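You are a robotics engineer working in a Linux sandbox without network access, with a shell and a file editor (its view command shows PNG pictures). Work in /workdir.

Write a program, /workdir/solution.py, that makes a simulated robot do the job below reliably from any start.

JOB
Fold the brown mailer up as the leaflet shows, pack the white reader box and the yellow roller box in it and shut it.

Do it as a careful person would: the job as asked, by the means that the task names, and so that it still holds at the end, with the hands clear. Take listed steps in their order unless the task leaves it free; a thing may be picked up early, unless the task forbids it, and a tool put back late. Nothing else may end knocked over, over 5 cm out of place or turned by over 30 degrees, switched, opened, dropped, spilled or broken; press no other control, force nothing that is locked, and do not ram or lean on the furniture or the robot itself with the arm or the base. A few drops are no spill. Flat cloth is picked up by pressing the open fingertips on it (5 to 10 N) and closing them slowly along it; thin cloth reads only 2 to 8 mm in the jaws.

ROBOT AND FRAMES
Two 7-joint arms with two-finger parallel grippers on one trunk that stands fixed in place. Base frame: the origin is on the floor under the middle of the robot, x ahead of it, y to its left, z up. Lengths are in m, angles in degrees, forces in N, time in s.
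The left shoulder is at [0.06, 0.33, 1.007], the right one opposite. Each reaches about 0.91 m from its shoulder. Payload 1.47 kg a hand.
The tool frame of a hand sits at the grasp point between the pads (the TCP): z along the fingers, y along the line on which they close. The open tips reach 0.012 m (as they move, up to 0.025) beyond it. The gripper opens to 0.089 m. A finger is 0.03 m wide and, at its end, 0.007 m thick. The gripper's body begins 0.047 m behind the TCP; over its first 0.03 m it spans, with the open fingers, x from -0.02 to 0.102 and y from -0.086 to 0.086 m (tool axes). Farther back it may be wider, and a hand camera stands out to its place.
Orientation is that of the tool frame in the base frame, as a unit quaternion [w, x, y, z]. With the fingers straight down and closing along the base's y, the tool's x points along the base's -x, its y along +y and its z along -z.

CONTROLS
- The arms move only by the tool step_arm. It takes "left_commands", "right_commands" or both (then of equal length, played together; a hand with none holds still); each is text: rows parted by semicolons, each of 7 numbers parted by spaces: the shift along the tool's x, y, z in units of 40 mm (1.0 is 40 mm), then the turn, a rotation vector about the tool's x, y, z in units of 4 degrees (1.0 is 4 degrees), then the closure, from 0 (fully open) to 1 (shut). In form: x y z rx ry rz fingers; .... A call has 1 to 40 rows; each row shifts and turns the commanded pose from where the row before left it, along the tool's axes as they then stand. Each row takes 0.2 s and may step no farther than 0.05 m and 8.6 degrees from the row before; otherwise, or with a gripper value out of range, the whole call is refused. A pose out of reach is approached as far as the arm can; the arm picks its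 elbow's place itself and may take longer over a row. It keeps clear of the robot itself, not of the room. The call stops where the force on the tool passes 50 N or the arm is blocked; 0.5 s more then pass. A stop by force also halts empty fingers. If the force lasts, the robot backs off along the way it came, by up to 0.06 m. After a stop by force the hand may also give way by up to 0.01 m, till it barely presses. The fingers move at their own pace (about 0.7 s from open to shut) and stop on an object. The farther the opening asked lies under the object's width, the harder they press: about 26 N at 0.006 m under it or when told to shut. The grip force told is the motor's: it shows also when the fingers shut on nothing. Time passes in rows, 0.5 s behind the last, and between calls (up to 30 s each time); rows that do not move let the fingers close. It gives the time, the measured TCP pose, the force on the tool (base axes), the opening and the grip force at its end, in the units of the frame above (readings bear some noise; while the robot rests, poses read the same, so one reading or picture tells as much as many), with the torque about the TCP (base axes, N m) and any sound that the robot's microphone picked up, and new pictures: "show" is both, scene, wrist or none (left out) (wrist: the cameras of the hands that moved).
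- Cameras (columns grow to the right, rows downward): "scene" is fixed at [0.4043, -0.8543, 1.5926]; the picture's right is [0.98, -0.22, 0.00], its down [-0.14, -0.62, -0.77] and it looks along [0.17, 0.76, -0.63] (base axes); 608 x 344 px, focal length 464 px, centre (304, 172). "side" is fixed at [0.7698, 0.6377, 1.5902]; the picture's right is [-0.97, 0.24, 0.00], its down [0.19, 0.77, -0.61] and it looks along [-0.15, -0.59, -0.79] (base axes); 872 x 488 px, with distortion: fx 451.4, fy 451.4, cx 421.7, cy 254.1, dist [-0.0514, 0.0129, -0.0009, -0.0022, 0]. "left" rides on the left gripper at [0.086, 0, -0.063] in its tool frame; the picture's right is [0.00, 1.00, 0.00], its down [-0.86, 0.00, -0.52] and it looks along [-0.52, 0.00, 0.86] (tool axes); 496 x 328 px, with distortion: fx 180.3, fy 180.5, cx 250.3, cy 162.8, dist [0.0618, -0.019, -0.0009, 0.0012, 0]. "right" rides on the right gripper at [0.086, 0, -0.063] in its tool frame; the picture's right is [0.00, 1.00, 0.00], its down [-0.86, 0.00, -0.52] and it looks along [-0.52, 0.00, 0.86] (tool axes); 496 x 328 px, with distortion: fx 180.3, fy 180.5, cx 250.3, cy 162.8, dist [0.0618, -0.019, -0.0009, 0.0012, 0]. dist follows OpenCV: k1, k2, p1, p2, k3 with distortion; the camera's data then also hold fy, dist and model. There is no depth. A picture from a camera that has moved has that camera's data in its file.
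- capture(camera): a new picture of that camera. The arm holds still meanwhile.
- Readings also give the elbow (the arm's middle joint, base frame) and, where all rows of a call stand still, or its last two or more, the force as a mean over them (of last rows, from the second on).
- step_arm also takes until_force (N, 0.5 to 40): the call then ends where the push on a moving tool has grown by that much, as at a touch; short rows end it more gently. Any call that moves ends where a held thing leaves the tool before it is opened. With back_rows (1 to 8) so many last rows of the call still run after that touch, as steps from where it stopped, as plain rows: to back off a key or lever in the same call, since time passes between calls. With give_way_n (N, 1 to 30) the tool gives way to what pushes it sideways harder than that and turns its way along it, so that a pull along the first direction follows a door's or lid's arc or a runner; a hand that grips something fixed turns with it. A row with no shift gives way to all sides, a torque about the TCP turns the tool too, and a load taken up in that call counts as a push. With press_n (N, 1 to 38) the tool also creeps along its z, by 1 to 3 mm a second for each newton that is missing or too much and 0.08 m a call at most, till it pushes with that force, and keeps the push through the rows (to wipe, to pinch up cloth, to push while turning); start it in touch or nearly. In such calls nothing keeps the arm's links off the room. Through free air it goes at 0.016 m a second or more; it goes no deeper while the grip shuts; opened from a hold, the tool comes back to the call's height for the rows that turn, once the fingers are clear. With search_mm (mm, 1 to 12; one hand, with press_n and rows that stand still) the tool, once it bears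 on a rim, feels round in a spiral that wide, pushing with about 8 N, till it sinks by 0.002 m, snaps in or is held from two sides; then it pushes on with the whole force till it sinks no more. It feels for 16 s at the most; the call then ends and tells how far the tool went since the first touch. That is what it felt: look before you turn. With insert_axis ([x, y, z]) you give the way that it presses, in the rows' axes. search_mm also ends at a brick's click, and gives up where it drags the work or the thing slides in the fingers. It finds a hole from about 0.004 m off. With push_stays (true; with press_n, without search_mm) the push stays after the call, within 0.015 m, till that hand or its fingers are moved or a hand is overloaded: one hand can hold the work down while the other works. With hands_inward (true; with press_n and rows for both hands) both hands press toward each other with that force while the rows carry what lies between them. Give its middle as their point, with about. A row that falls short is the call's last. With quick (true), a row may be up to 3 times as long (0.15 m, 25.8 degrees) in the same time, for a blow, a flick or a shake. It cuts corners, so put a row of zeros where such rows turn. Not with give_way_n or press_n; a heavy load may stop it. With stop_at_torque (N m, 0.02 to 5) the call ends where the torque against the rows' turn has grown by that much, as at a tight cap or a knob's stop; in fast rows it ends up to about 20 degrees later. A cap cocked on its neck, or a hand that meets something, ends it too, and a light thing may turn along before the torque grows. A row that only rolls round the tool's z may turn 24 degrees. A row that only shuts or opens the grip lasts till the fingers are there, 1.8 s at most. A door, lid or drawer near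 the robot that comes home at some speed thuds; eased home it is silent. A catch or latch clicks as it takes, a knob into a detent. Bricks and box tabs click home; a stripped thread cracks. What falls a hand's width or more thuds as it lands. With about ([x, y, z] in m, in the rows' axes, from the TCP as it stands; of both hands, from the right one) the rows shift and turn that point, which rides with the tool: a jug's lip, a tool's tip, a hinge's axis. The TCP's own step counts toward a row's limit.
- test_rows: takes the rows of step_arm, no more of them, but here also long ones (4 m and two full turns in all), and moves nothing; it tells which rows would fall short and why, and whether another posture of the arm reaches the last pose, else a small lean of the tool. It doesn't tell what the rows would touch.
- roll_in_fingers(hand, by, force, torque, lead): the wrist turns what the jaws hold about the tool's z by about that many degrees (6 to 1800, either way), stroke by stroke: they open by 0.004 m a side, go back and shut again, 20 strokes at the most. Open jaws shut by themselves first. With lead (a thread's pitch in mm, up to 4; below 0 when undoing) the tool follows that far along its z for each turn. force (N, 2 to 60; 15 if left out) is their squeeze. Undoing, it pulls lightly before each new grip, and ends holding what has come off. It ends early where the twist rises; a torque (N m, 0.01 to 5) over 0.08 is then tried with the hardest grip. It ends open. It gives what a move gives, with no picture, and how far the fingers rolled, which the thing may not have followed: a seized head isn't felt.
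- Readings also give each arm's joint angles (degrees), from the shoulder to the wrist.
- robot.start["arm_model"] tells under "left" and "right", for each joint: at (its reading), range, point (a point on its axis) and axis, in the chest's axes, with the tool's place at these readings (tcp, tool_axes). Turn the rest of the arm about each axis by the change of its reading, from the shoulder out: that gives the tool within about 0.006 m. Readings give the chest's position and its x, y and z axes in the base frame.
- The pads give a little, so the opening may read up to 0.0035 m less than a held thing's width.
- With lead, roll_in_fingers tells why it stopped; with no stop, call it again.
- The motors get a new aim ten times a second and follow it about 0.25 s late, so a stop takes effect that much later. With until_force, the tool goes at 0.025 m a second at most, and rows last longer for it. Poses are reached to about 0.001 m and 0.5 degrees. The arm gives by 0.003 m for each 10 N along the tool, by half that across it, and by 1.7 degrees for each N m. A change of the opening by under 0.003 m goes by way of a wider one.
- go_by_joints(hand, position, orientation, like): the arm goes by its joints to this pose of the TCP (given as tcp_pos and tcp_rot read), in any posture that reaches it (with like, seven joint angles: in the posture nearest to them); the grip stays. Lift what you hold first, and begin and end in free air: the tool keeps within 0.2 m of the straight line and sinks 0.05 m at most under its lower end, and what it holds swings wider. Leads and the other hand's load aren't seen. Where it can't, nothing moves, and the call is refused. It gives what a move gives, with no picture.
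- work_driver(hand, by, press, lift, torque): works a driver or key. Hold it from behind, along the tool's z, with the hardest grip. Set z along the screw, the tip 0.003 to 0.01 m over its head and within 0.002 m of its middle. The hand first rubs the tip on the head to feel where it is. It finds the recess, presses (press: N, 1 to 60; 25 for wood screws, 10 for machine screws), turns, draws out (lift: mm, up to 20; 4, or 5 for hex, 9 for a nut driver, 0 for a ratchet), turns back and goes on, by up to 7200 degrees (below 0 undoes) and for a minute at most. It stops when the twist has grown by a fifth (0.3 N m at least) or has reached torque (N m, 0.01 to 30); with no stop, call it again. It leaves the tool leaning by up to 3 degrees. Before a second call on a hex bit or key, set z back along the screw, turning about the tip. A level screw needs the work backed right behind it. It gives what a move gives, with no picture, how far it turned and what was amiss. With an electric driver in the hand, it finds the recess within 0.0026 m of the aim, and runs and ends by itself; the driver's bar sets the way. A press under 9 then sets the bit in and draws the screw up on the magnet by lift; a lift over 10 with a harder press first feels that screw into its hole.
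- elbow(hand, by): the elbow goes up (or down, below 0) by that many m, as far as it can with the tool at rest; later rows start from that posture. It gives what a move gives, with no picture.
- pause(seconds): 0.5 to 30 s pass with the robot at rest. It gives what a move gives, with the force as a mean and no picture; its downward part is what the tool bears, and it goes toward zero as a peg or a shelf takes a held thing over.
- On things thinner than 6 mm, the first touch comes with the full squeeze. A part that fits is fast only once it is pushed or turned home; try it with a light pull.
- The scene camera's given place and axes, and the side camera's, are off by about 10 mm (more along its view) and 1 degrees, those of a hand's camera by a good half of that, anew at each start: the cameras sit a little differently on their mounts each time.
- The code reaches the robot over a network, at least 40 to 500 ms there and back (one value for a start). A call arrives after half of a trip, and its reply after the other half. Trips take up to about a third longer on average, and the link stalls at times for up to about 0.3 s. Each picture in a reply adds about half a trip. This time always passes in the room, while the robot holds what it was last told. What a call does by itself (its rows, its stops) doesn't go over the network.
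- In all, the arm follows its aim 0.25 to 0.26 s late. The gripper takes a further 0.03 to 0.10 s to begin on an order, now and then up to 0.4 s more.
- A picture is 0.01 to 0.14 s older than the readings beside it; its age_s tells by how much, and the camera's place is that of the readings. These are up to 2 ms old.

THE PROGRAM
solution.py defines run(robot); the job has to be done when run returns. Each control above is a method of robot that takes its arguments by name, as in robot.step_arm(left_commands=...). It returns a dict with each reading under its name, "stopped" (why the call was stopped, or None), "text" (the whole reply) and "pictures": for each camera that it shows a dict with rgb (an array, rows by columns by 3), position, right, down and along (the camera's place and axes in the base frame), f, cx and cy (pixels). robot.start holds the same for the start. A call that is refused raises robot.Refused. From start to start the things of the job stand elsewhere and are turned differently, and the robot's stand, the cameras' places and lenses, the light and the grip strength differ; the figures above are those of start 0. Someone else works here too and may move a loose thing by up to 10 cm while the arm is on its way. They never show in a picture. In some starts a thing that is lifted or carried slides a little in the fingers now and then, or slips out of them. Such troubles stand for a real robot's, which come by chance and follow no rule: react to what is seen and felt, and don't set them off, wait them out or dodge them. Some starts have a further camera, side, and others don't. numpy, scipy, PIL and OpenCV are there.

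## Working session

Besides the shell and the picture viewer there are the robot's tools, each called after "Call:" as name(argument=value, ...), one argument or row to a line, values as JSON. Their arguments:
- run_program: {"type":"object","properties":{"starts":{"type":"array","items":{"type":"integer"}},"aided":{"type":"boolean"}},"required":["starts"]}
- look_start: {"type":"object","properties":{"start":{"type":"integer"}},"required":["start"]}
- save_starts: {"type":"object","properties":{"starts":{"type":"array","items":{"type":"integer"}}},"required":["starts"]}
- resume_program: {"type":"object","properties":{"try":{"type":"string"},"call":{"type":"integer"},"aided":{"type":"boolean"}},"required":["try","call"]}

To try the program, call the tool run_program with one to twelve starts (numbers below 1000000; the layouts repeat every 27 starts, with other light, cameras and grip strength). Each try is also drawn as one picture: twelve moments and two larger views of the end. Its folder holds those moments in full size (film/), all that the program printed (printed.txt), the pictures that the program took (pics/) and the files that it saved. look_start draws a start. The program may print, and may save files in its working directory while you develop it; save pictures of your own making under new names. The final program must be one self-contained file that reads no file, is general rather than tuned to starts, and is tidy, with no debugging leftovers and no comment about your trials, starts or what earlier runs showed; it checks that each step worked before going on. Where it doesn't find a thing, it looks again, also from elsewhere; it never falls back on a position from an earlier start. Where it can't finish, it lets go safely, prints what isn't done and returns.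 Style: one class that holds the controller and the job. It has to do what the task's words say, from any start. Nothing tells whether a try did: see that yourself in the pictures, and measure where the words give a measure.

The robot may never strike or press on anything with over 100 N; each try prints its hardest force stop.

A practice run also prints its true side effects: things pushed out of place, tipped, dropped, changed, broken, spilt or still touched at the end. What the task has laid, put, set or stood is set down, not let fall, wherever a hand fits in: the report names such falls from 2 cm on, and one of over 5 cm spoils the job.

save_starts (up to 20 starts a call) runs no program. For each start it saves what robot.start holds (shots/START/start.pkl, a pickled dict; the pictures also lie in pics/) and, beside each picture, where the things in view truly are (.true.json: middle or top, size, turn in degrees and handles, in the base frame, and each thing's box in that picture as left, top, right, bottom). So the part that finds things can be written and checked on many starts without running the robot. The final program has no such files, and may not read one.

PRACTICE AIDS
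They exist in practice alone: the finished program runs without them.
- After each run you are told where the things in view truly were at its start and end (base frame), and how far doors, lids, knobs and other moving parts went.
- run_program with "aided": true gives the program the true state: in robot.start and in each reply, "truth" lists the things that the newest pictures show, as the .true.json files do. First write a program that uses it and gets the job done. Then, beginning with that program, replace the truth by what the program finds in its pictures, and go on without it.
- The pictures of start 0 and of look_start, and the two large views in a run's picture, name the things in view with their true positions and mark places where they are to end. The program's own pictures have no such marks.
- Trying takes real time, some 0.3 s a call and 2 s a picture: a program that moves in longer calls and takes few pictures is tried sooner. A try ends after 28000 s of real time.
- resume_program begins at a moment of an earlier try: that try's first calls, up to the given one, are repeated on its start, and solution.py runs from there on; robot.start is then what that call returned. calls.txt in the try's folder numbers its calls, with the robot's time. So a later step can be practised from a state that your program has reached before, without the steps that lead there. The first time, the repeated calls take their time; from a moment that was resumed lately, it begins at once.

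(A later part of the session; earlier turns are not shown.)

View /workdir/v/a.png

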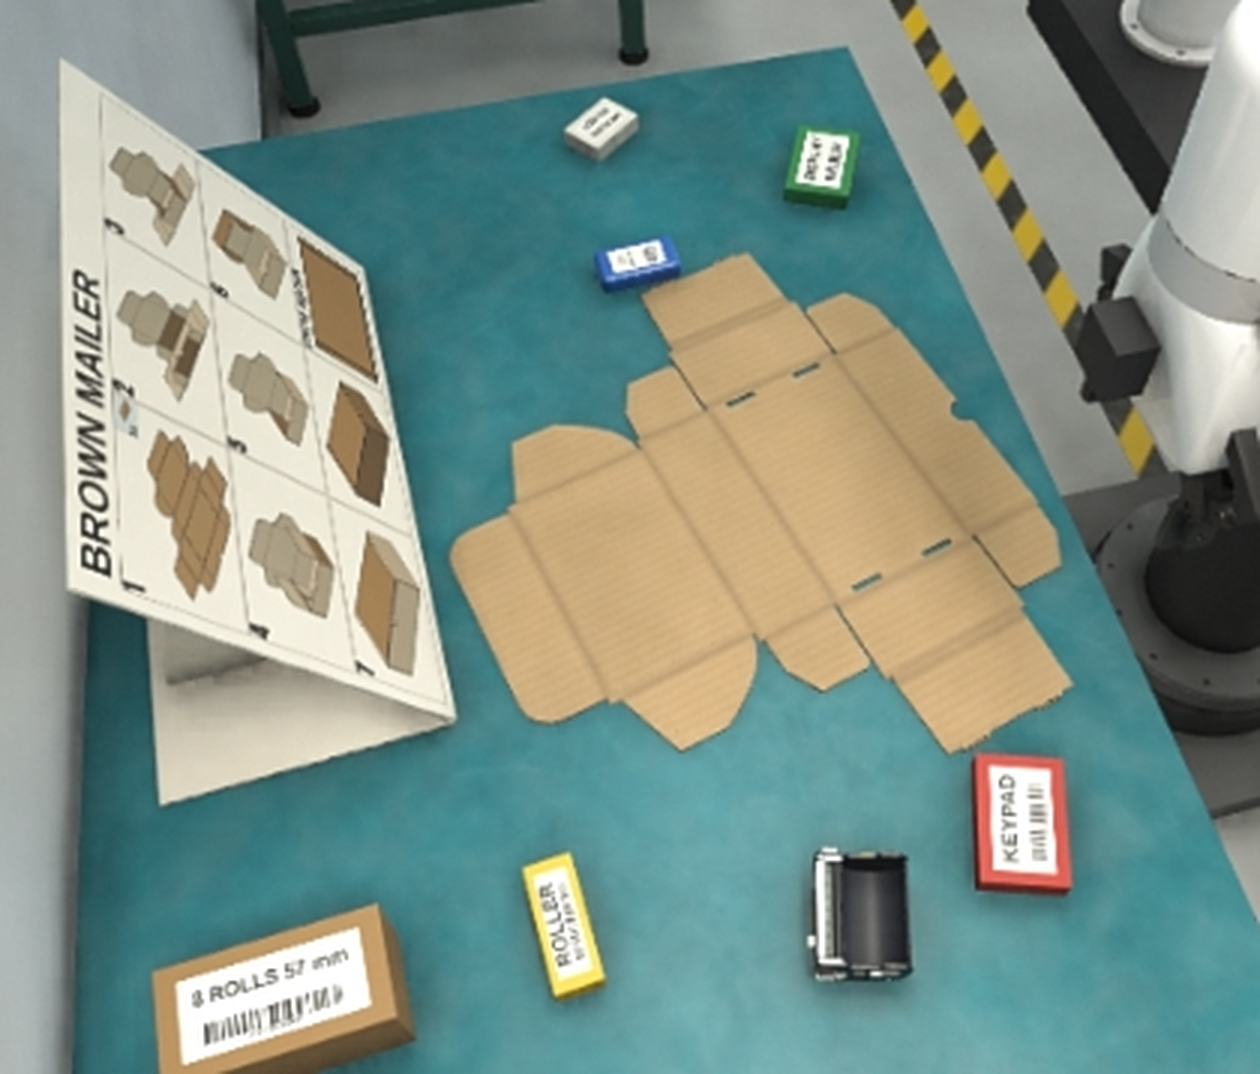

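View /workdir/v/b.png

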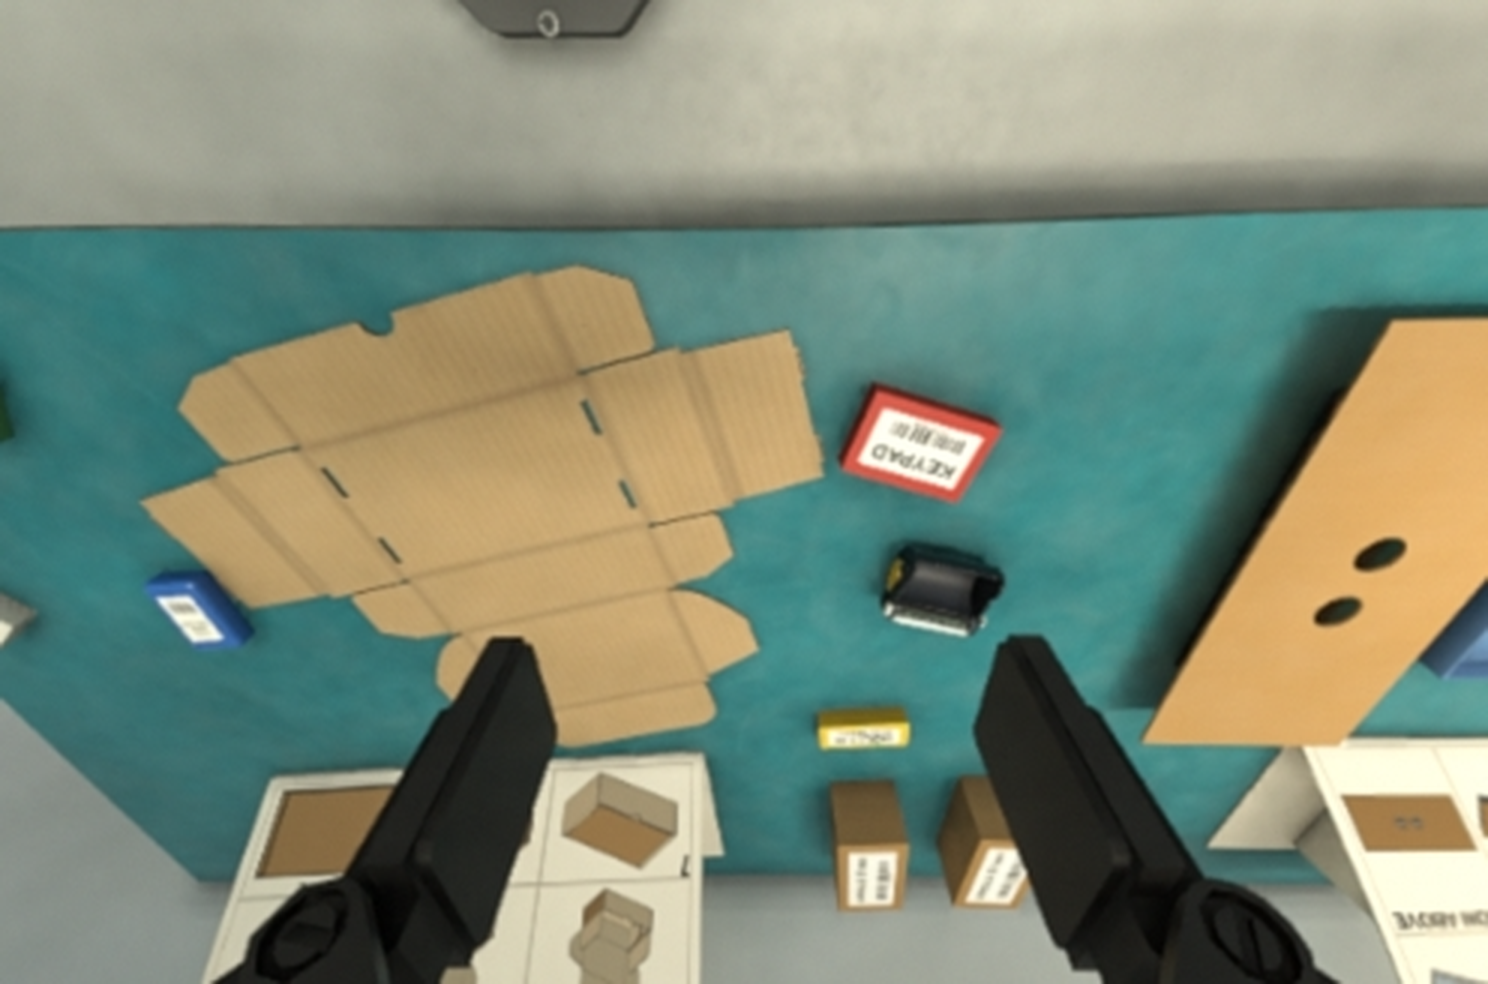

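```bash
cd /workdir; python3 -c "
from PIL import Image, ImageDraw
for k in range(3):
    M=Image.new('RGB',(3*600,3*400))
    for i in range(9):
        s=k*9+i
        im=Image.open(f'shots/{s}/pics/000_side.png'); print(s,im.size,Image.open(f'shots/{s}/pics/000_scene.png').size,Image.open(f'shots/{s}/pics/000_left.png').size)
        im=im.resize((600,int(600*im.height/im.width)))
        ImageDraw.Draw(im).text((5,5),str(s),fill='red')
        M.paste(im,((i%3)*600,(i//3)*400))
    M.save(f'v/m{k}.png')
"
```

```text
0 (872, 488) (608, 344) (496, 328)
1 (872, 488) (608, 344) (496, 328)
2 (872, 488) (608, 344) (496, 328)
3 (872, 488) (608, 344) (496, 328)
4 (872, 488) (608, 344) (496, 328)
5 (872, 488) (608, 344) (496, 328)
6 (872, 488) (608, 344) (496, 328)
7 (872, 488) (608, 344) (496, 328)
8 (872, 488) (608, 344) (496, 328)
9 (872, 488) (608, 344) (496, 328)
10 (872, 488) (608, 344) (496, 328)
11 (872, 488) (608, 344) (496, 328)
12 (872, 488) (608, 344) (496, 328)
13 (872, 488) (608, 344) (496, 328)
14 (872, 488) (608, 344) (496, 328)
15 (872, 488) (608, 344) (496, 328)
16 (872, 488) (608, 344) (496, 328)
17 (872, 488) (608, 344) (496, 328)
18 (872, 488) (608, 344) (496, 328)
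19 (872, 488) (608, 344) (496, 328)
20 (872, 488) (608, 344) (496, 328)
21 (872, 488) (608, 344) (496, 328)
22 (872, 488) (608, 344) (496, 328)
23 (872, 488) (608, 344) (496, 328)
24 (872, 488) (608, 344) (496, 328)
25 (872, 488) (608, 344) (496, 328)
26 (872, 488) (608, 344) (496, 328)
```

View /workdir/v/m0.png

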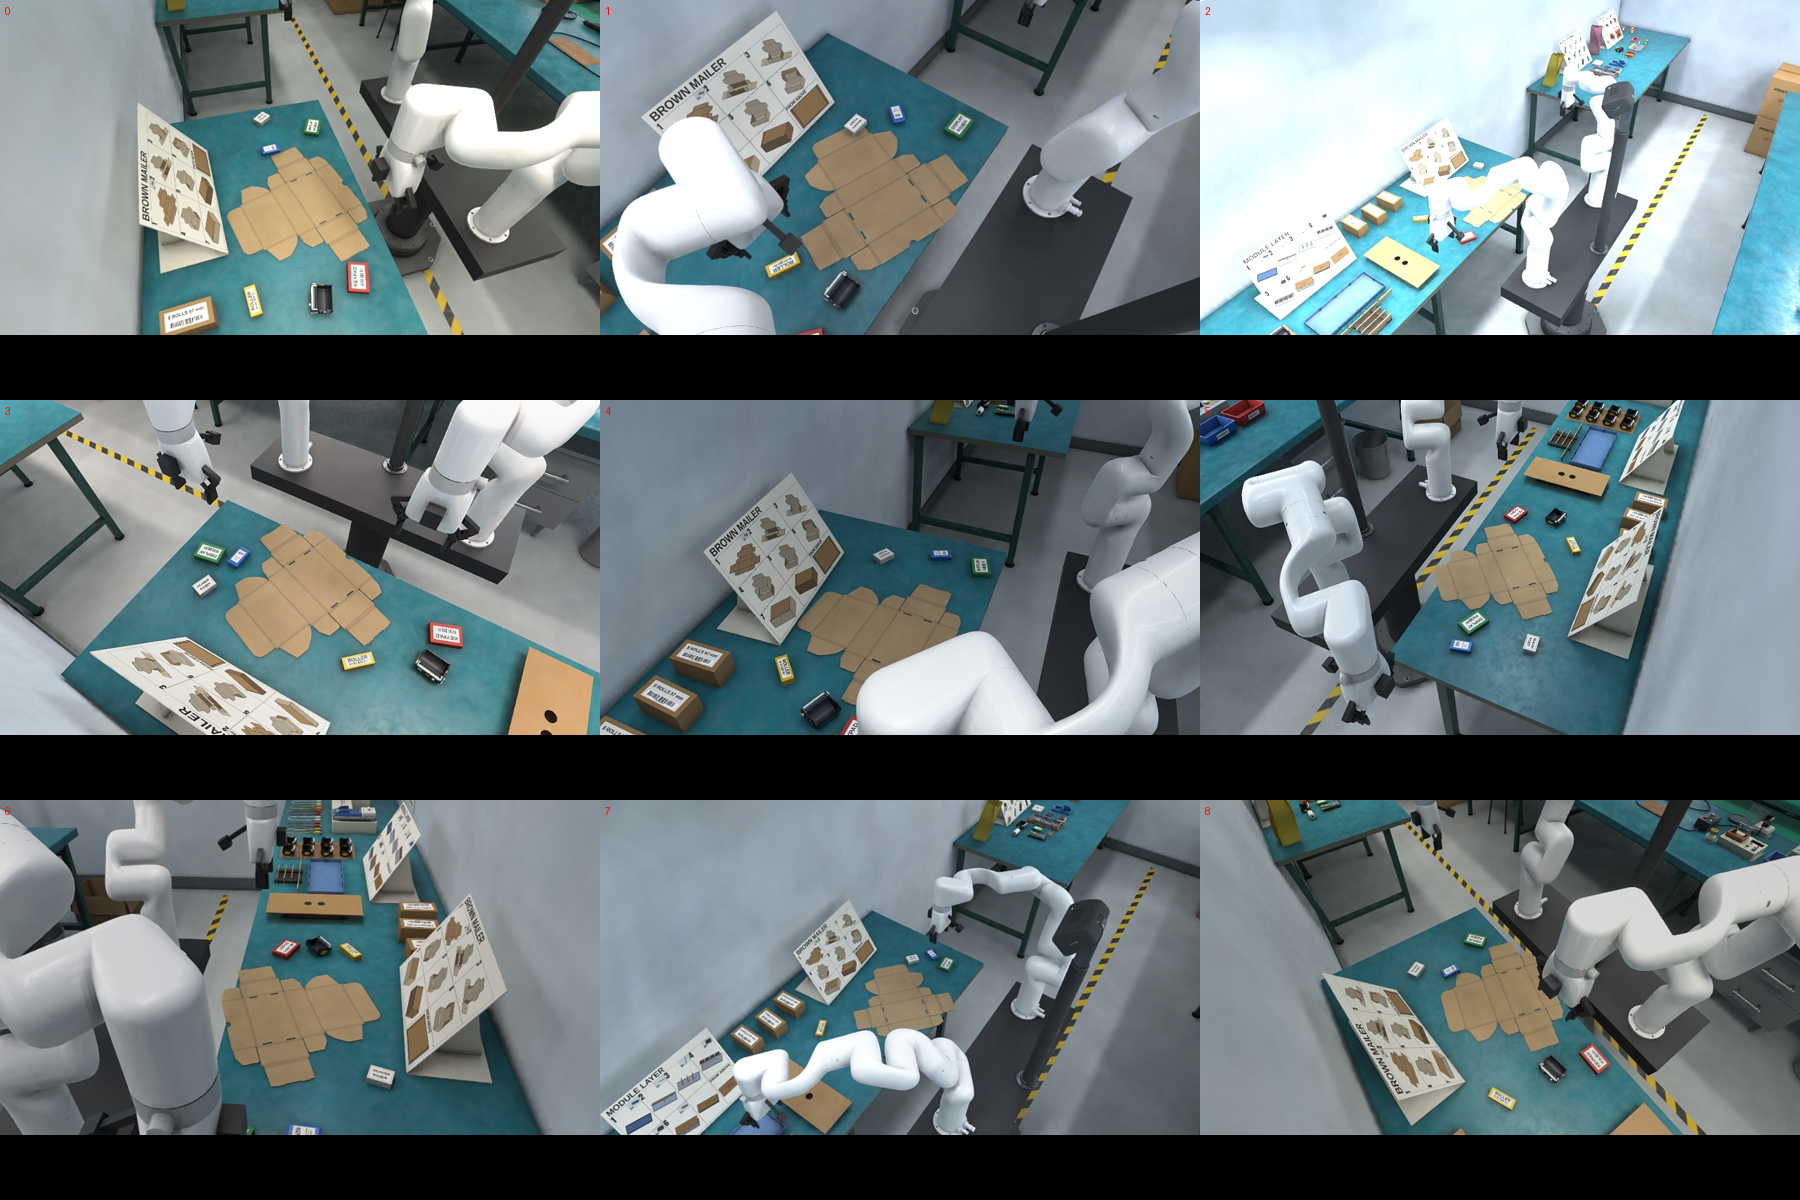

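View /workdir/v/m2.png

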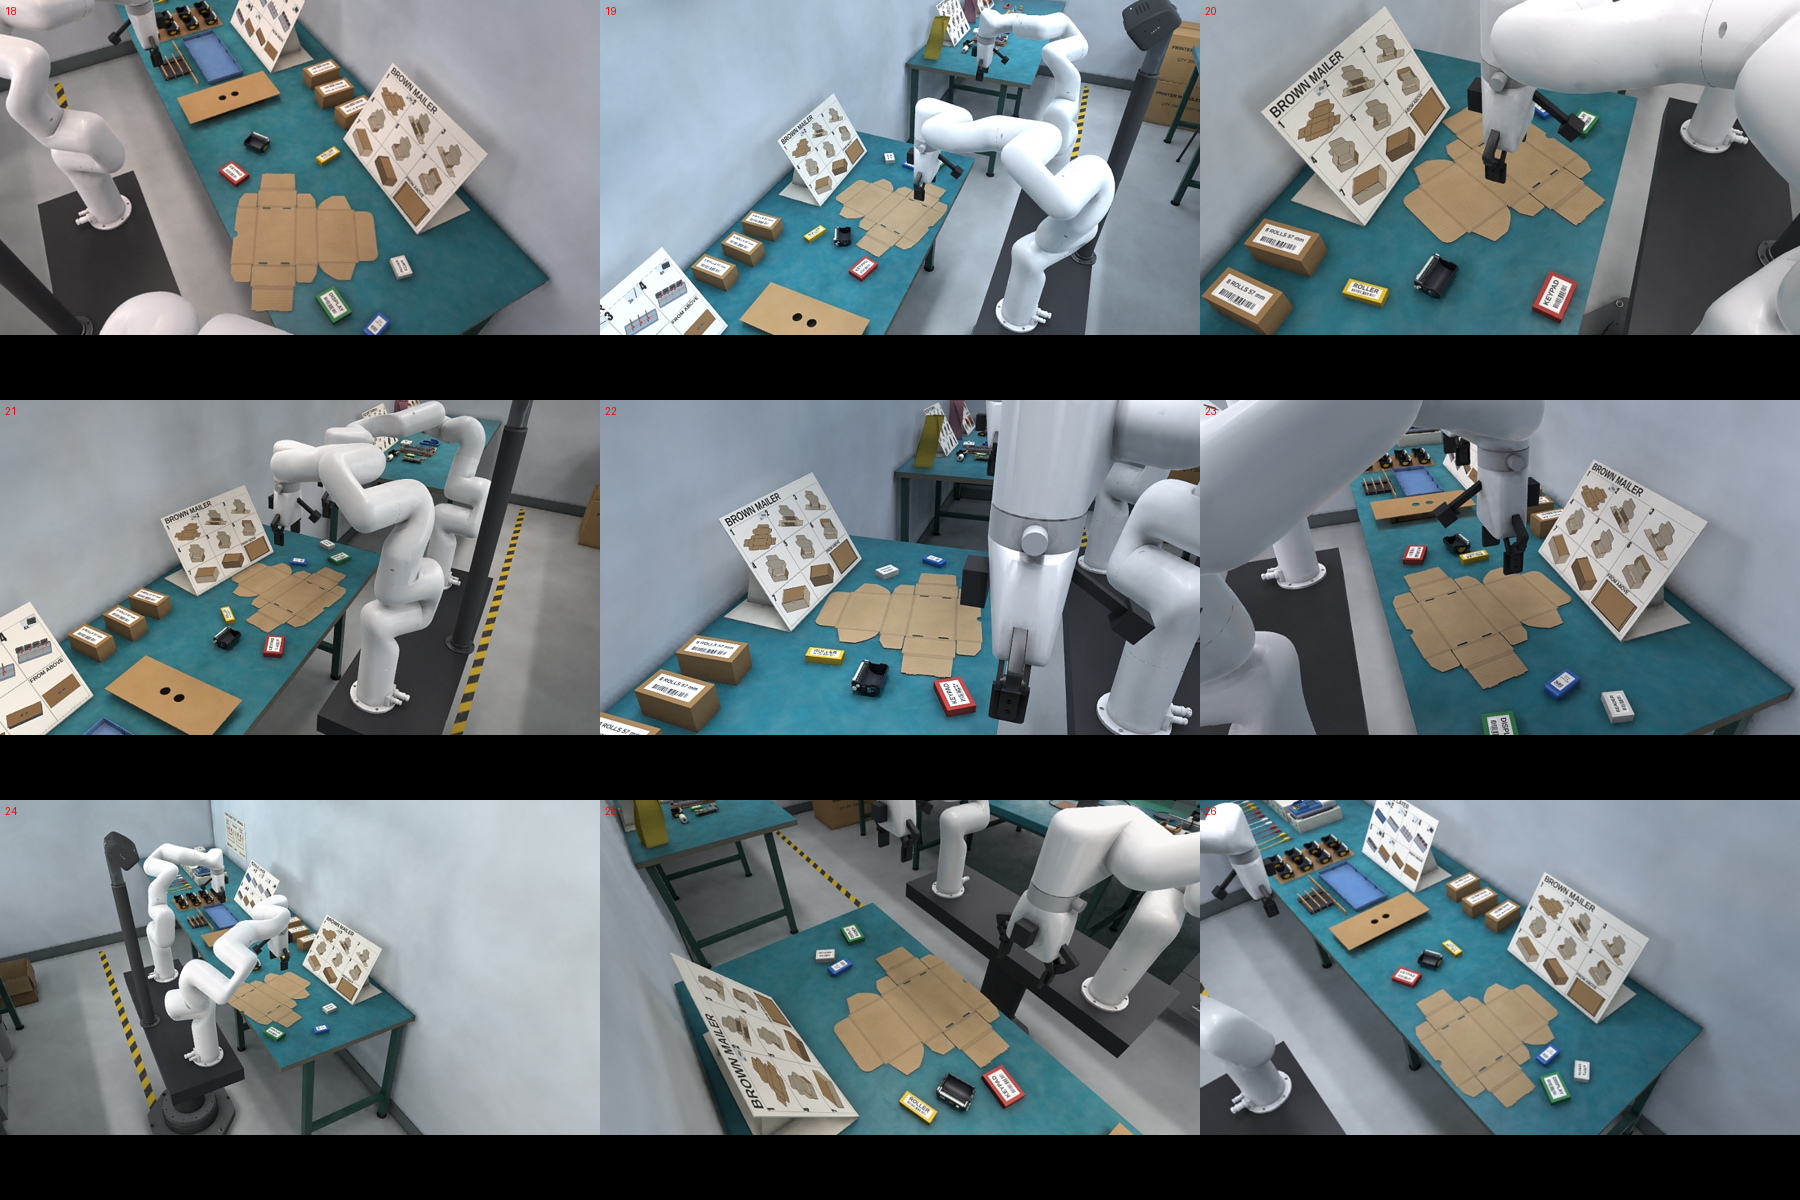

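```bash
cd /workdir; cat > solution.py <<'E'
import numpy as np, os, sys, time
from scipy.spatial.transform import Rotation as Rot
DOWN=np.diag([-1.,1,-1])
def Rz(a): return Rot.from_euler('z',a,degrees=True).as_matrix()
def Ry(a): return Rot.from_euler('y',a,degrees=True).as_matrix()
def Rx(a): return Rot.from_euler('x',a,degrees=True).as_matrix()
class C:
    def __init__(s,robot):
        s.r=robot; s.last=robot.start; s.g={'left':0.,'right':0.}
    def pose(s,h):
        q=s.last[h+'_tcp_rot']
        return np.array(s.last[h+'_tcp_pos']),Rot.from_quat([q[1],q[2],q[3],q[0]]).as_matrix()
    def go(s,h,p,R,g=None,step=0.045,**kw):
        p0,R0=s.pose(h); p=np.array(p,float)
        if g is not None: s.g[h]=g
        rv=Rot.from_matrix(R0.T@R).as_rotvec()
        n=int(max(1,np.ceil(np.linalg.norm(p-p0)/step),np.ceil(np.degrees(np.linalg.norm(rv))/8)))
        rows=[];Rc=R0
        for i in range(n):
            d=Rc.T@(p-p0)/n/0.04
            rows.append(' '.join('%.5f'%x for x in [*d,*(np.degrees(rv)/n/4),s.g[h]]))
            Rc=Rc@Rot.from_rotvec(rv/n).as_matrix()
        s.last=s.r.step_arm(**{h+'_commands':';'.join(rows)},**kw)
        p1,R1=s.pose(h)
        print(h,'->',p,'err',np.round(p1-p,4),np.round(np.degrees(Rot.from_matrix(R1.T@R).magnitude()),2),s.last['stopped'],s.last[h+'_force'],s.last[h+'_opening'],s.last['clock'])
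def run(robot):
    print(os.getcwd(),os.listdir('.'),os.path.exists('/workdir/shots'),sys.version, [m for m in dir(robot) if m[0]!='_'])
    c=C(robot)
    c.go('left',[0.66,0.06,0.92],DOWN); robot.capture(camera='left')
    print(c.last['text'])
    c.go('left',[0.58,0.1,0.93],Ry(31)@DOWN); robot.capture(camera='left')
    c.go('left',[0.55,0.25,0.85],Ry(31)@DOWN); robot.capture(camera='left')
    c.go('left',[0.74,0.10,0.97],Ry(-20)@DOWN); robot.capture(camera='left')
    c.go('left',[0.74,-0.02,0.97],Ry(-20)@DOWN); robot.capture(camera='left')
    c.go('left',[0.5,0.1,0.97],DOWN)
    c.go('right',[0.5,-0.1,0.92],Rz(90)@Ry(-45)@DOWN); robot.capture(camera='right')
    c.go('left',[0.5,0.1,0.97],DOWN,g=1); robot.capture(camera='right')
    c.go('left',[0.5,0.1,0.97],Rz(-90)@DOWN,g=1); robot.capture(camera='right');robot.capture(camera='side')
    c.go('left',[0.5,0.1,0.97],Rz(-90)@DOWN,g=0); robot.capture(camera='right');robot.capture(camera='side')
    print(c.last['text'])
E
```

```text
(no output)
```

Call:
run_program(
  starts=[0],
  aided=true,
)

```text
start 0: the program ran to its end; ended at 22 s after 21 calls; force stops 0; side effects: none; picture: runs/003_start0/film.png
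truly, at the start (base frame, m): brown mailer middle [0.553, 0.097, 0.742], turned -75.0 degrees; white reader box middle [0.653, -0.307, 0.749], turned 39.0 degrees; brown mailer inside top [0.557, 0.098, 0.743], turned -75.0 degrees; yellow roller box middle [0.806, 0.377, 0.749], turned -85.0 degrees; brown mailer left inner wall middle [0.503, 0.287, 0.742], turned to -0.0 degrees (shut 90.0, open 0.0); brown mailer left wall top middle [0.511, 0.255, 0.742], turned to -0.0 degrees (shut 90.0, open 0.0); brown mailer left outer wall middle [0.52, 0.222, 0.742], turned to 0.0 degrees (shut 90.0, open 0.0); brown mailer left front ear middle [0.439, 0.192, 0.742], turned to -0.0 degrees (shut 90.0, open 0.0); red keypad box middle [0.518, 0.384, 0.749], turned -108.0 degrees; brown mailer left back ear middle [0.605, 0.235, 0.742], turned to -0.0 degrees (shut 90.0, open 0.0); brown mailer front wall middle [0.469, 0.075, 0.742], turned to -0.0 degrees (shut 90.0, open 0.0); spare printer module middle [0.634, 0.415, 0.756], turned -105.0 degrees; brown mailer left lid wing middle [0.692, 0.247, 0.742], turned to -0.0 degrees (shut 90.0, open 0.0); brown mailer back wall middle [0.637, 0.12, 0.742], turned to 0.0 degrees (shut 90.0, open 0.0); brown mailer lid middle [0.72, 0.141, 0.742], turned to -0.0 degrees (shut 90.0, open 0.0); brown mailer right front ear middle [0.5, -0.04, 0.742], turned to -0.0 degrees (shut 90.0, open 0.0)
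truly, at the end (base frame, m): brown mailer middle [0.553, 0.097, 0.742], turned -75.0 degrees; white reader box middle [0.653, -0.307, 0.749], turned 39.0 degrees; brown mailer inside top [0.557, 0.098, 0.743], turned -75.0 degrees; yellow roller box middle [0.806, 0.377, 0.749], turned -85.0 degrees; brown mailer right front ear middle [0.5, -0.04, 0.742], turned to -0.0 degrees (shut 90.0, open 0.0); green display box middle [0.471, -0.212, 0.749], turned -115.0 degrees; brown mailer right wall top middle [0.594, -0.06, 0.742], turned to -0.0 degrees (shut 90.0, open 0.0); brown mailer right inner wall middle [0.603, -0.092, 0.742], turned to -0.0 degrees (shut 90.0, open 0.0); brown mailer right outer wall middle [0.586, -0.027, 0.742], turned to 0.0 degrees (shut 90.0, open 0.0); brown mailer front wall middle [0.469, 0.075, 0.742], turned to -0.0 degrees (shut 90.0, open 0.0); blue battery middle [0.655, -0.137, 0.749], turned -87.0 degrees; brown mailer left front ear middle [0.439, 0.192, 0.742], turned to -0.0 degrees (shut 90.0, open 0.0); brown mailer left outer wall middle [0.52, 0.222, 0.742], turned to 0.0 degrees (shut 90.0, open 0.0); brown mailer right back ear middle [0.666, 0.003, 0.742], turned to -0.0 degrees (shut 90.0, open 0.0); brown mailer back wall middle [0.637, 0.12, 0.742], turned to 0.0 degrees (shut 90.0, open 0.0); brown mailer left wall top middle [0.511, 0.255, 0.742], turned to -0.0 degrees (shut 90.0, open 0.0)
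truly, parts that move: brown mailer left inner wall turns from 90 (shut) to 0 (open) degrees: -0 at the start, -0 to -0 on the way, -0 at the end; brown mailer left wall top turns from 90 (shut) to 0 (open) degrees: -0 at the start, -0 to -0 on the way, -0 at the end; brown mailer left outer wall turns from 90 (shut) to 0 (open) degrees: 0 at the start, 0 to 0 on the way, 0 at the end; brown mailer left front ear turns from 90 (shut) to 0 (open) degrees: -0 at the start, -0 to -0 on the way, -0 at the end; brown mailer left back ear turns from 90 (shut) to 0 (open) degrees: -0 at the start, -0 to -0 on the way, -0 at the end; brown mailer front wall turns from 90 (shut) to 0 (open) degrees: -0 at the start, -0 to -0 on the way, -0 at the end; brown mailer left lid wing turns from 90 (shut) to 0 (open) degrees: -0 at the start, -0 to -0 on the way, -0 at the end; brown mailer back wall turns from 90 (shut) to 0 (open) degrees: 0 at the start, 0 to 0 on the way, 0 at the end
 3.0
left_tcp_pos: [0.6612, 0.0622, 0.9215]
left_tcp_rot: [0.001, 0.001, 1.0, 0.0]
left_force: [0.2, -0.1, 0.6]
left_moment: [0.03, -0.01, 0.01]
left_opening: 0.0889
left_grip_force: 0.0
left_joint angles: [175.3, -51.9, -127.0, 64.2, -39.7, 80.9, -138.1]
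left_elbow: [0.3134, 0.3098, 1.162]
right_tcp_pos: [0.4761, -0.6359, 1.0046]
right_tcp_rot: [0.0, 0.0, 1.0, 0.0]
right_force: [0.1, -0.1, 0.1]
right_moment: [0.02, 0.02, 0.02]
right_opening: 0.0888
right_grip_force: 0.0
right_joint angles: [-33.4, 7.7, -3.1, 101.4, 0.4, 70.9, 143.3]
right_elbow: [0.1332, -0.3848, 1.29]
left joints allow a turn about the tool's z of: [40.0, -310.0]
chest position: [0.0001, 0.0, 1.0071]
chest axes: [[1.0, 0.0, 0.0], [0.0, 1.0, 0.0], [0.0, 0.0, 1.0]]
left -> [0.58 0.1  0.93] err [ 0.0142 -0.0088 -0.0031] 6.52 None [0.2, 0.3, 0.2] 0.0889 4.6
left -> [0.55 0.25 0.85] err [0.0005 0.0009 0.0012] 0.17 None [-0.3, -0.5, 0.9] 0.0889 7.2
left -> [0.74 0.1  0.97] err [-0.0003  0.0007 -0.0018] 0.69 None [0.2, 0.0, -0.8] 0.0889 9.4
left -> [ 0.74 -0.02  0.97] err [-0.0011  0.0486  0.0008] 0.45 None [0.5, 0.3, -0.5] 0.0889 10.6
left -> [0.5  0.1  0.97] err [ 0.0002 -0.0038 -0.001 ] 0.47 None [0.9, 0.3, -0.4] 0.0889 12.5
right -> [ 0.5  -0.1   0.92] err [-0.0013 -0.0004  0.0015] 0.39 None [0.0, -0.7, 0.7] 0.0888 15.7
left -> [0.5  0.1  0.97] err [-0.0011 -0.0001  0.0001] 0.36 None [0.0, 0.5, 0.5] 0.0025 16.7
left -> [0.5  0.1  0.97] err [-0.0005  0.0002  0.0004] 17.82 None [0.4, 0.1, -0.3] 0.0001 19.5
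left -> [0.5  0.1  0.97] err [-0.0006  0.0004 -0.0001] 17.82 None [0.1, 0.1, 0.4] 0.0889 21.1
clock: 21.1
left_tcp_pos: [0.4994, 0.1004, 0.9699]
left_tcp_rot: [0.0, 0.589, 0.808, 0.002]
left_force: [0.1, 0.1, 0.4]
left_moment: [0.01, 0.02, -0.01]
left_opening: 0.0889
left_grip_force: 0.0
left_joint angles: [156.9, -99.2, -50.0, 103.5, -90.8, 131.0, -175.4]
left_elbow: [0.3476, 0.4076, 0.9946]
left hand out of reach, approached as far as the arm can: row 1 (row 1: joint 7 at its end (1 is at the shoulder); short by 0.0 m and 6.0 degrees)
right_tcp_pos: [0.4986, -0.1013, 0.9213]
right_tcp_rot: [-0.273, 0.653, -0.652, -0.271]
right_force: [-0.3, 0.2, -1.5]
right_moment: [0.0, 0.01, -0.02]
right_opening: 0.0888
right_grip_force: 0.0
right_joint angles: [-3.1, 4.4, 15.4, 128.5, 58.1, 53.1, 62.9]
right_elbow: [0.1335, -0.3217, 1.2974]
left joints allow a turn about the tool's z of: [0.0, -350.0]
chest position: [0.0001, 0.0, 1.0071]
chest axes: [[1.0, 0.0, 0.0], [0.0, 1.0, 0.0], [0.0, 0.0, 1.0]]
```

```bash
cd /workdir/runs/003_start0; ls . pics film; head -8 printed.txt; cat calls.txt | cut -c1-200
```

```text
.:
calls.txt
film
film.png
pics
printed.txt
solution.py

film:
00_0s.png
01_0s.png
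02_7s.png
03_7s.png
04_7s.png
05_13s.png
06_13s.png
07_19s.png
08_19s.png
09_19s.png
10_22s.png
11_22s.png

pics:
000_left.json
000_left.png
000_right.json
000_right.png
000_scene.json
000_scene.png
000_side.json
000_side.png
002_left.json
002_left.png
004_left.json
004_left.png
007_left.json
007_left.png
009_left.json
009_left.png
011_left.json
011_left.png
015_right.json
015_right.png
017_right.json
017_right.png
020_right.json
020_right.png
021_side.json
021_side.png
023_right.json
023_right.png
024_side.json
024_side.png
/workdir/runs/003_start0 ['.link', 'solution.py', 'printed.txt', 'pics'] True 3.13.15 (main, Aug  5 2026, 12:25:43) [GCC 15.3.0] ['Refused', 'start']
left -> [0.66 0.06 0.92] err [0.0012 0.0022 0.0015] 0.16 None [0.2, -0.1, 0.6] 0.0889 3.0
clock: 3.0
left_tcp_pos: [0.6612, 0.0622, 0.9215]
left_tcp_rot: [0.001, 0.001, 1.0, 0.0]
left_force: [0.2, -0.1, 0.6]
left_moment: [0.03, -0.01, 0.01]
left_opening: 0.0889
1 3.0 s step_arm
2 3.1 s capture
3 4.6 s step_arm
4 4.7 s capture
5 7.2 s step_arm
6 7.3 s capture
7 9.4 s step_arm
8 9.5 s capture
9 10.6 s step_arm
10 10.7 s capture
11 12.5 s step_arm
12 15.7 s step_arm
13 15.8 s capture
14 16.7 s step_arm
15 16.8 s capture
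16 19.5 s step_arm
17 19.6 s capture
18 19.8 s capture
19 21.1 s step_arm
20 21.2 s capture
21 21.4 s capture
```

```bash
cd /workdir; cat > mont.py <<'E'
import sys
from PIL import Image, ImageDraw
# usage: mont.py out cols scale files...(file[:x0,y0,x1,y1][@rot])
out,cols,sc=sys.argv[1],int(sys.argv[2]),float(sys.argv[3])
ims=[]
for f in sys.argv[4:]:
    rot=0
    if '@' in f: f,rot=f.split('@'); rot=int(rot)
    box=None
    if ':' in f: f,b=f.split(':'); box=tuple(map(int,b.split(',')))
    im=Image.open(f).convert('RGB')
    if box: im=im.crop(box)
    if rot: im=im.rotate(rot,expand=True)
    im=im.resize((int(im.width*sc),int(im.height*sc)),Image.LANCZOS)
    ImageDraw.Draw(im).text((3,3),f.split('/')[-1],fill='red')
    ims.append(im)
W=max(i.width for i in ims);H=max(i.height for i in ims)
M=Image.new('RGB',(W*cols,H*((len(ims)+cols-1)//cols)))
for k,i in enumerate(ims): M.paste(i,(k%cols*W,k//cols*H))
M.save(out)
E
P=runs/003_start0/pics; python3 mont.py v/a.png 1 3 $P/011_left.png@180;  python3 mont.py v/b.png 2 1.5 $P/015_right.png $P/017_right.png $P/020_right.png $P/023_right.png
```

```text
(no output)
```

View /workdir/v/a.png

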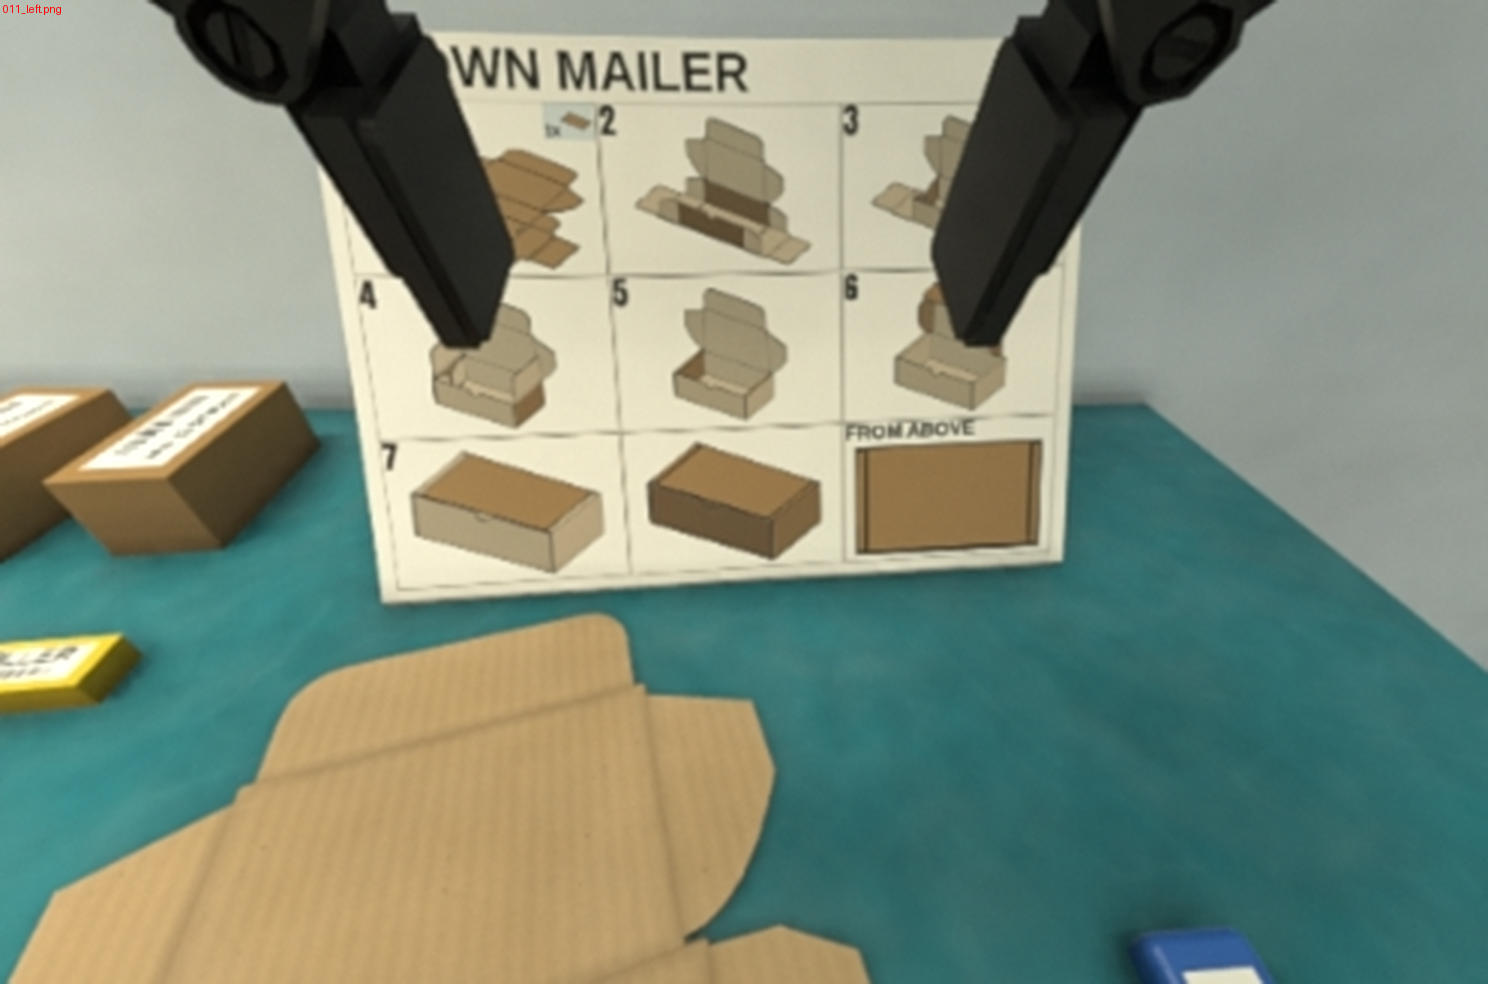

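View /workdir/v/b.png

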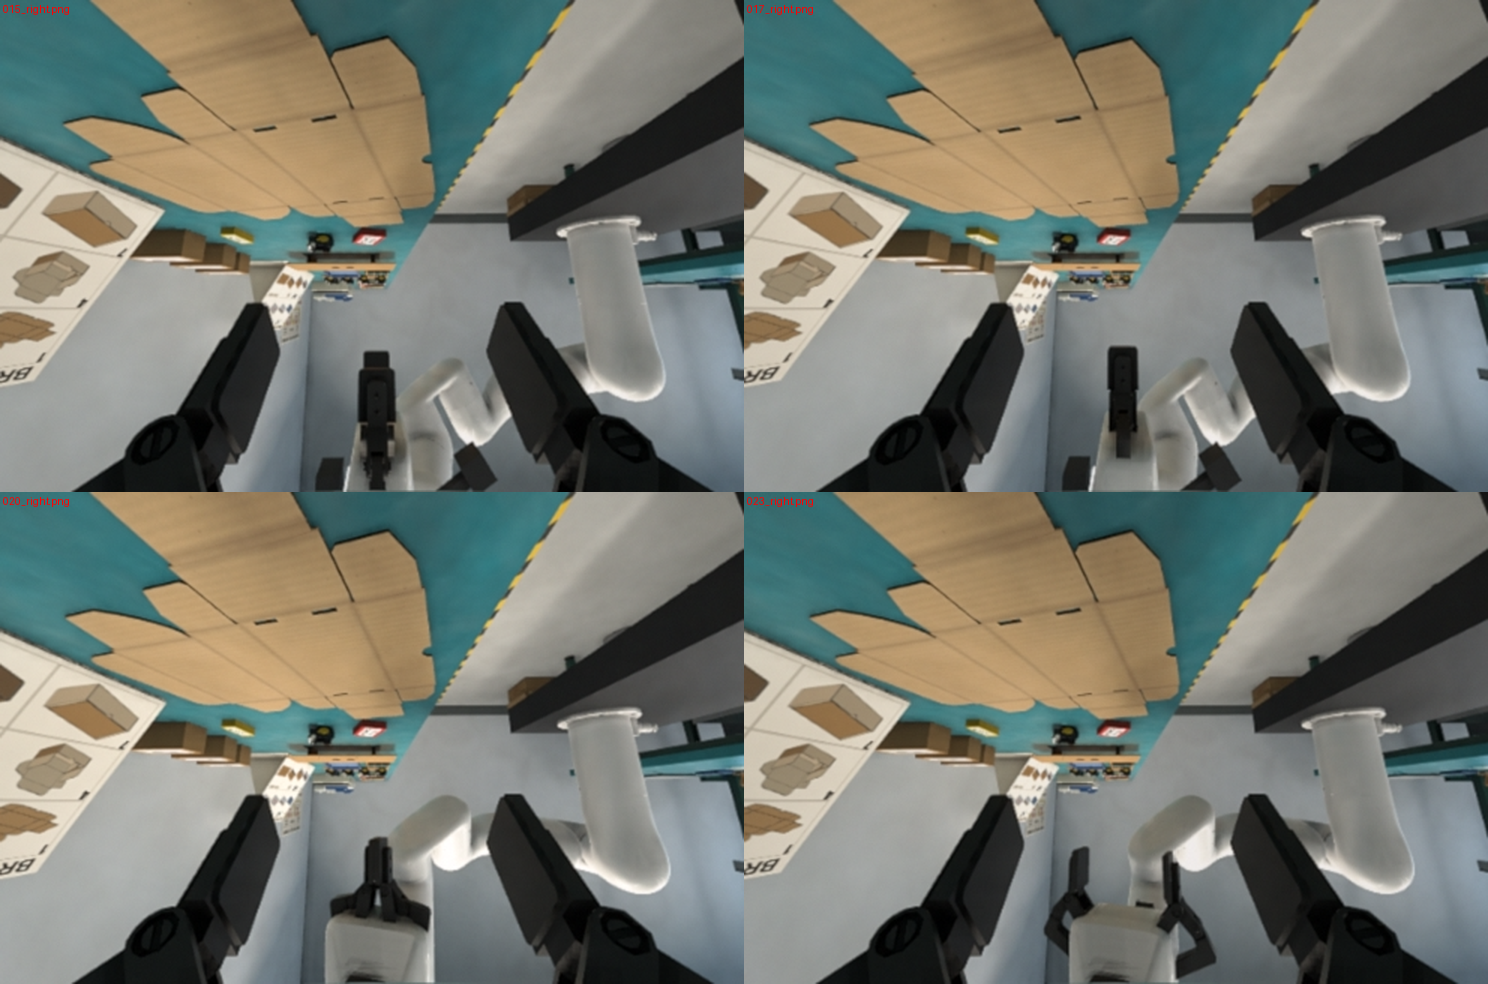

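```bash
cd /workdir
cat > util.py <<'E'
import json,numpy as np,cv2
from PIL import Image
def load(f):
    p=json.load(open(f.replace('.png','.json')))
    for k in('position','right','down','along'):p[k]=np.array(p[k])
    p['rgb']=np.array(Image.open(f).convert('RGB'));return p
def proj(p,X):
    X=np.asarray(X,float);d=X-p['position'];z=d@p['along'];x=d@p['right']/z;y=d@p['down']/z
    k1,k2,p1,p2,k3=p.get('dist',[0]*5);r=x*x+y*y;k=1+k1*r+k2*r*r+k3*r**3
    xd=x*k+2*p1*x*y+p2*(r+2*x*x);yd=y*k+p1*(r+2*y*y)+2*p2*x*y
    return np.stack([p['f']*xd+p['cx'],p.get('fy',p['f'])*yd+p['cy']],-1)
def rect(p,c,yaw,ur,vr,z,res=0.0005):
    a=np.radians(yaw);U=np.array([np.cos(a),np.sin(a),0]);V=np.array([-np.sin(a),np.cos(a),0])
    u,v=np.meshgrid(np.arange(ur[0],ur[1],res),np.arange(vr[1],vr[0],-res))
    X=np.array([c[0],c[1],z])+u[...,None]*U+v[...,None]*V
    m=proj(p,X).astype(np.float32)
    return cv2.remap(p['rgb'],m[...,0],m[...,1],cv2.INTER_CUBIC)
E
python3 - <<'E'
import sys; sys.path.insert(0,'/workdir')
from util import *
p=load('/workdir/runs/003_start0/pics/004_left.png')
im=rect(p,[.553,.097],-75.3,(-.25,.25),(-.14,.32),.743,0.0004)
for i in range(-24,25,2):
    x=int((i*.01+.25)/.0004); cv2.line(im,(x,0),(x,12),(255,255,255)); cv2.putText(im,str(i*10),(x-14,26),0,.35,(255,255,255))
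for i in range(-12,32,2):
    y=int((.32-i*.01)/.0004); cv2.line(im,(0,y),(12,y),(255,255,255)); cv2.putText(im,str(i*10),(14,y+4),0,.35,(255,255,255))
Image.fromarray(im).save('/workdir/v/a.png')
E
python3 - <<'E'
import json,glob,numpy as np
from collections import defaultdict
A=defaultdict(list)
for s in range(27):
    T={}
    for f in glob.glob(f'/workdir/shots/{s}/pics/*.true.json'):
        for t in json.load(open(f))['things']: T[t['name']]=t
    m=T['brown mailer'];a=np.radians(m['yaw']);R=np.array([[np.cos(a),np.sin(a),0],[-np.sin(a),np.cos(a),0],[0,0,1]])
    for n,t in T.items():
        if 'pivot' in t and 'mailer' in n:
            A[n].append(np.r_[R@(np.array(t['pivot'])-m['centre']),R@(np.array(t['centre'])-m['centre']),R@(np.array(t.get('handles',[t['centre']])[0])-m['centre']),t['pivot'][2]])
for n,v in sorted(A.items()): print(n,len(v),np.round(np.mean(v,0)*1000,1))
E
```

```text
brown mailer back wall 13 [-0.000e+00  5.660e+01  0.000e+00 -1.000e-01  8.720e+01  0.000e+00
 -1.000e-01  8.720e+01  0.000e+00  7.412e+02]
brown mailer front wall 15 [ -0.  -56.5   0.   -0.  -86.6   0.   -0.  -86.6   0.  741.1]
brown mailer left back ear 9 [-9.480e+01  8.770e+01  0.000e+00 -1.198e+02  8.560e+01  0.000e+00
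 -1.395e+02  8.160e+01  1.000e-01  7.412e+02]
brown mailer left front ear 11 [ -95.1  -87.8    0.  -120.2  -85.6    0.  -139.5  -81.5    0.   741.2]
brown mailer left inner wall 10 [-1.661e+02  2.000e-01  0.000e+00 -1.961e+02  4.000e-01  0.000e+00
 -2.184e+02  4.000e-01  0.000e+00  7.412e+02]
brown mailer left lid wing 7 [ -86.5  171.1    0.  -109.2  173.     0.  -130.4  184.7    0.   741.3]
brown mailer left outer wall 10 [-9.830e+01  2.000e-01  0.000e+00 -1.290e+02  3.000e-01  0.000e+00
 -1.290e+02  3.000e-01  0.000e+00  7.412e+02]
brown mailer left wall top 11 [-1.593e+02  2.000e-01  0.000e+00 -1.629e+02  1.000e-01  0.000e+00
 -1.629e+02  1.000e-01  0.000e+00  7.412e+02]
brown mailer lid 7 [0.000e+00 1.173e+02 0.000e+00 2.000e-01 1.721e+02 0.000e+00 2.000e-01
 1.721e+02 0.000e+00 7.413e+02]
brown mailer right back ear 12 [ 95.   87.9   0.  119.9  85.8   0.  139.4  81.9   0.  741.1]
brown mailer right front ear 11 [ 95.  -87.7   0.  119.8 -85.7   0.  139.4 -81.8   0.  741.2]
brown mailer right inner wall 14 [1.662e+02 4.000e-01 0.000e+00 1.962e+02 4.000e-01 0.000e+00 2.184e+02
 3.000e-01 0.000e+00 7.411e+02]
brown mailer right lid wing 10 [ 86.8 170.9   0.  109.2 173.3   0.  130.7 184.9   0.  741.2]
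brown mailer right outer wall 12 [9.820e+01 2.000e-01 0.000e+00 1.291e+02 1.000e-01 0.000e+00 1.291e+02
 1.000e-01 0.000e+00 7.411e+02]
brown mailer right wall top 13 [1.593e+02 4.000e-01 0.000e+00 1.629e+02 4.000e-01 0.000e+00 1.629e+02
 4.000e-01 0.000e+00 7.411e+02]
brown mailer tuck flap 2 [-2.000e-01  2.270e+02 -5.000e-01 -4.000e-01  2.541e+02 -5.000e-01
 -3.000e-01  2.735e+02 -5.000e-01  7.410e+02]
```

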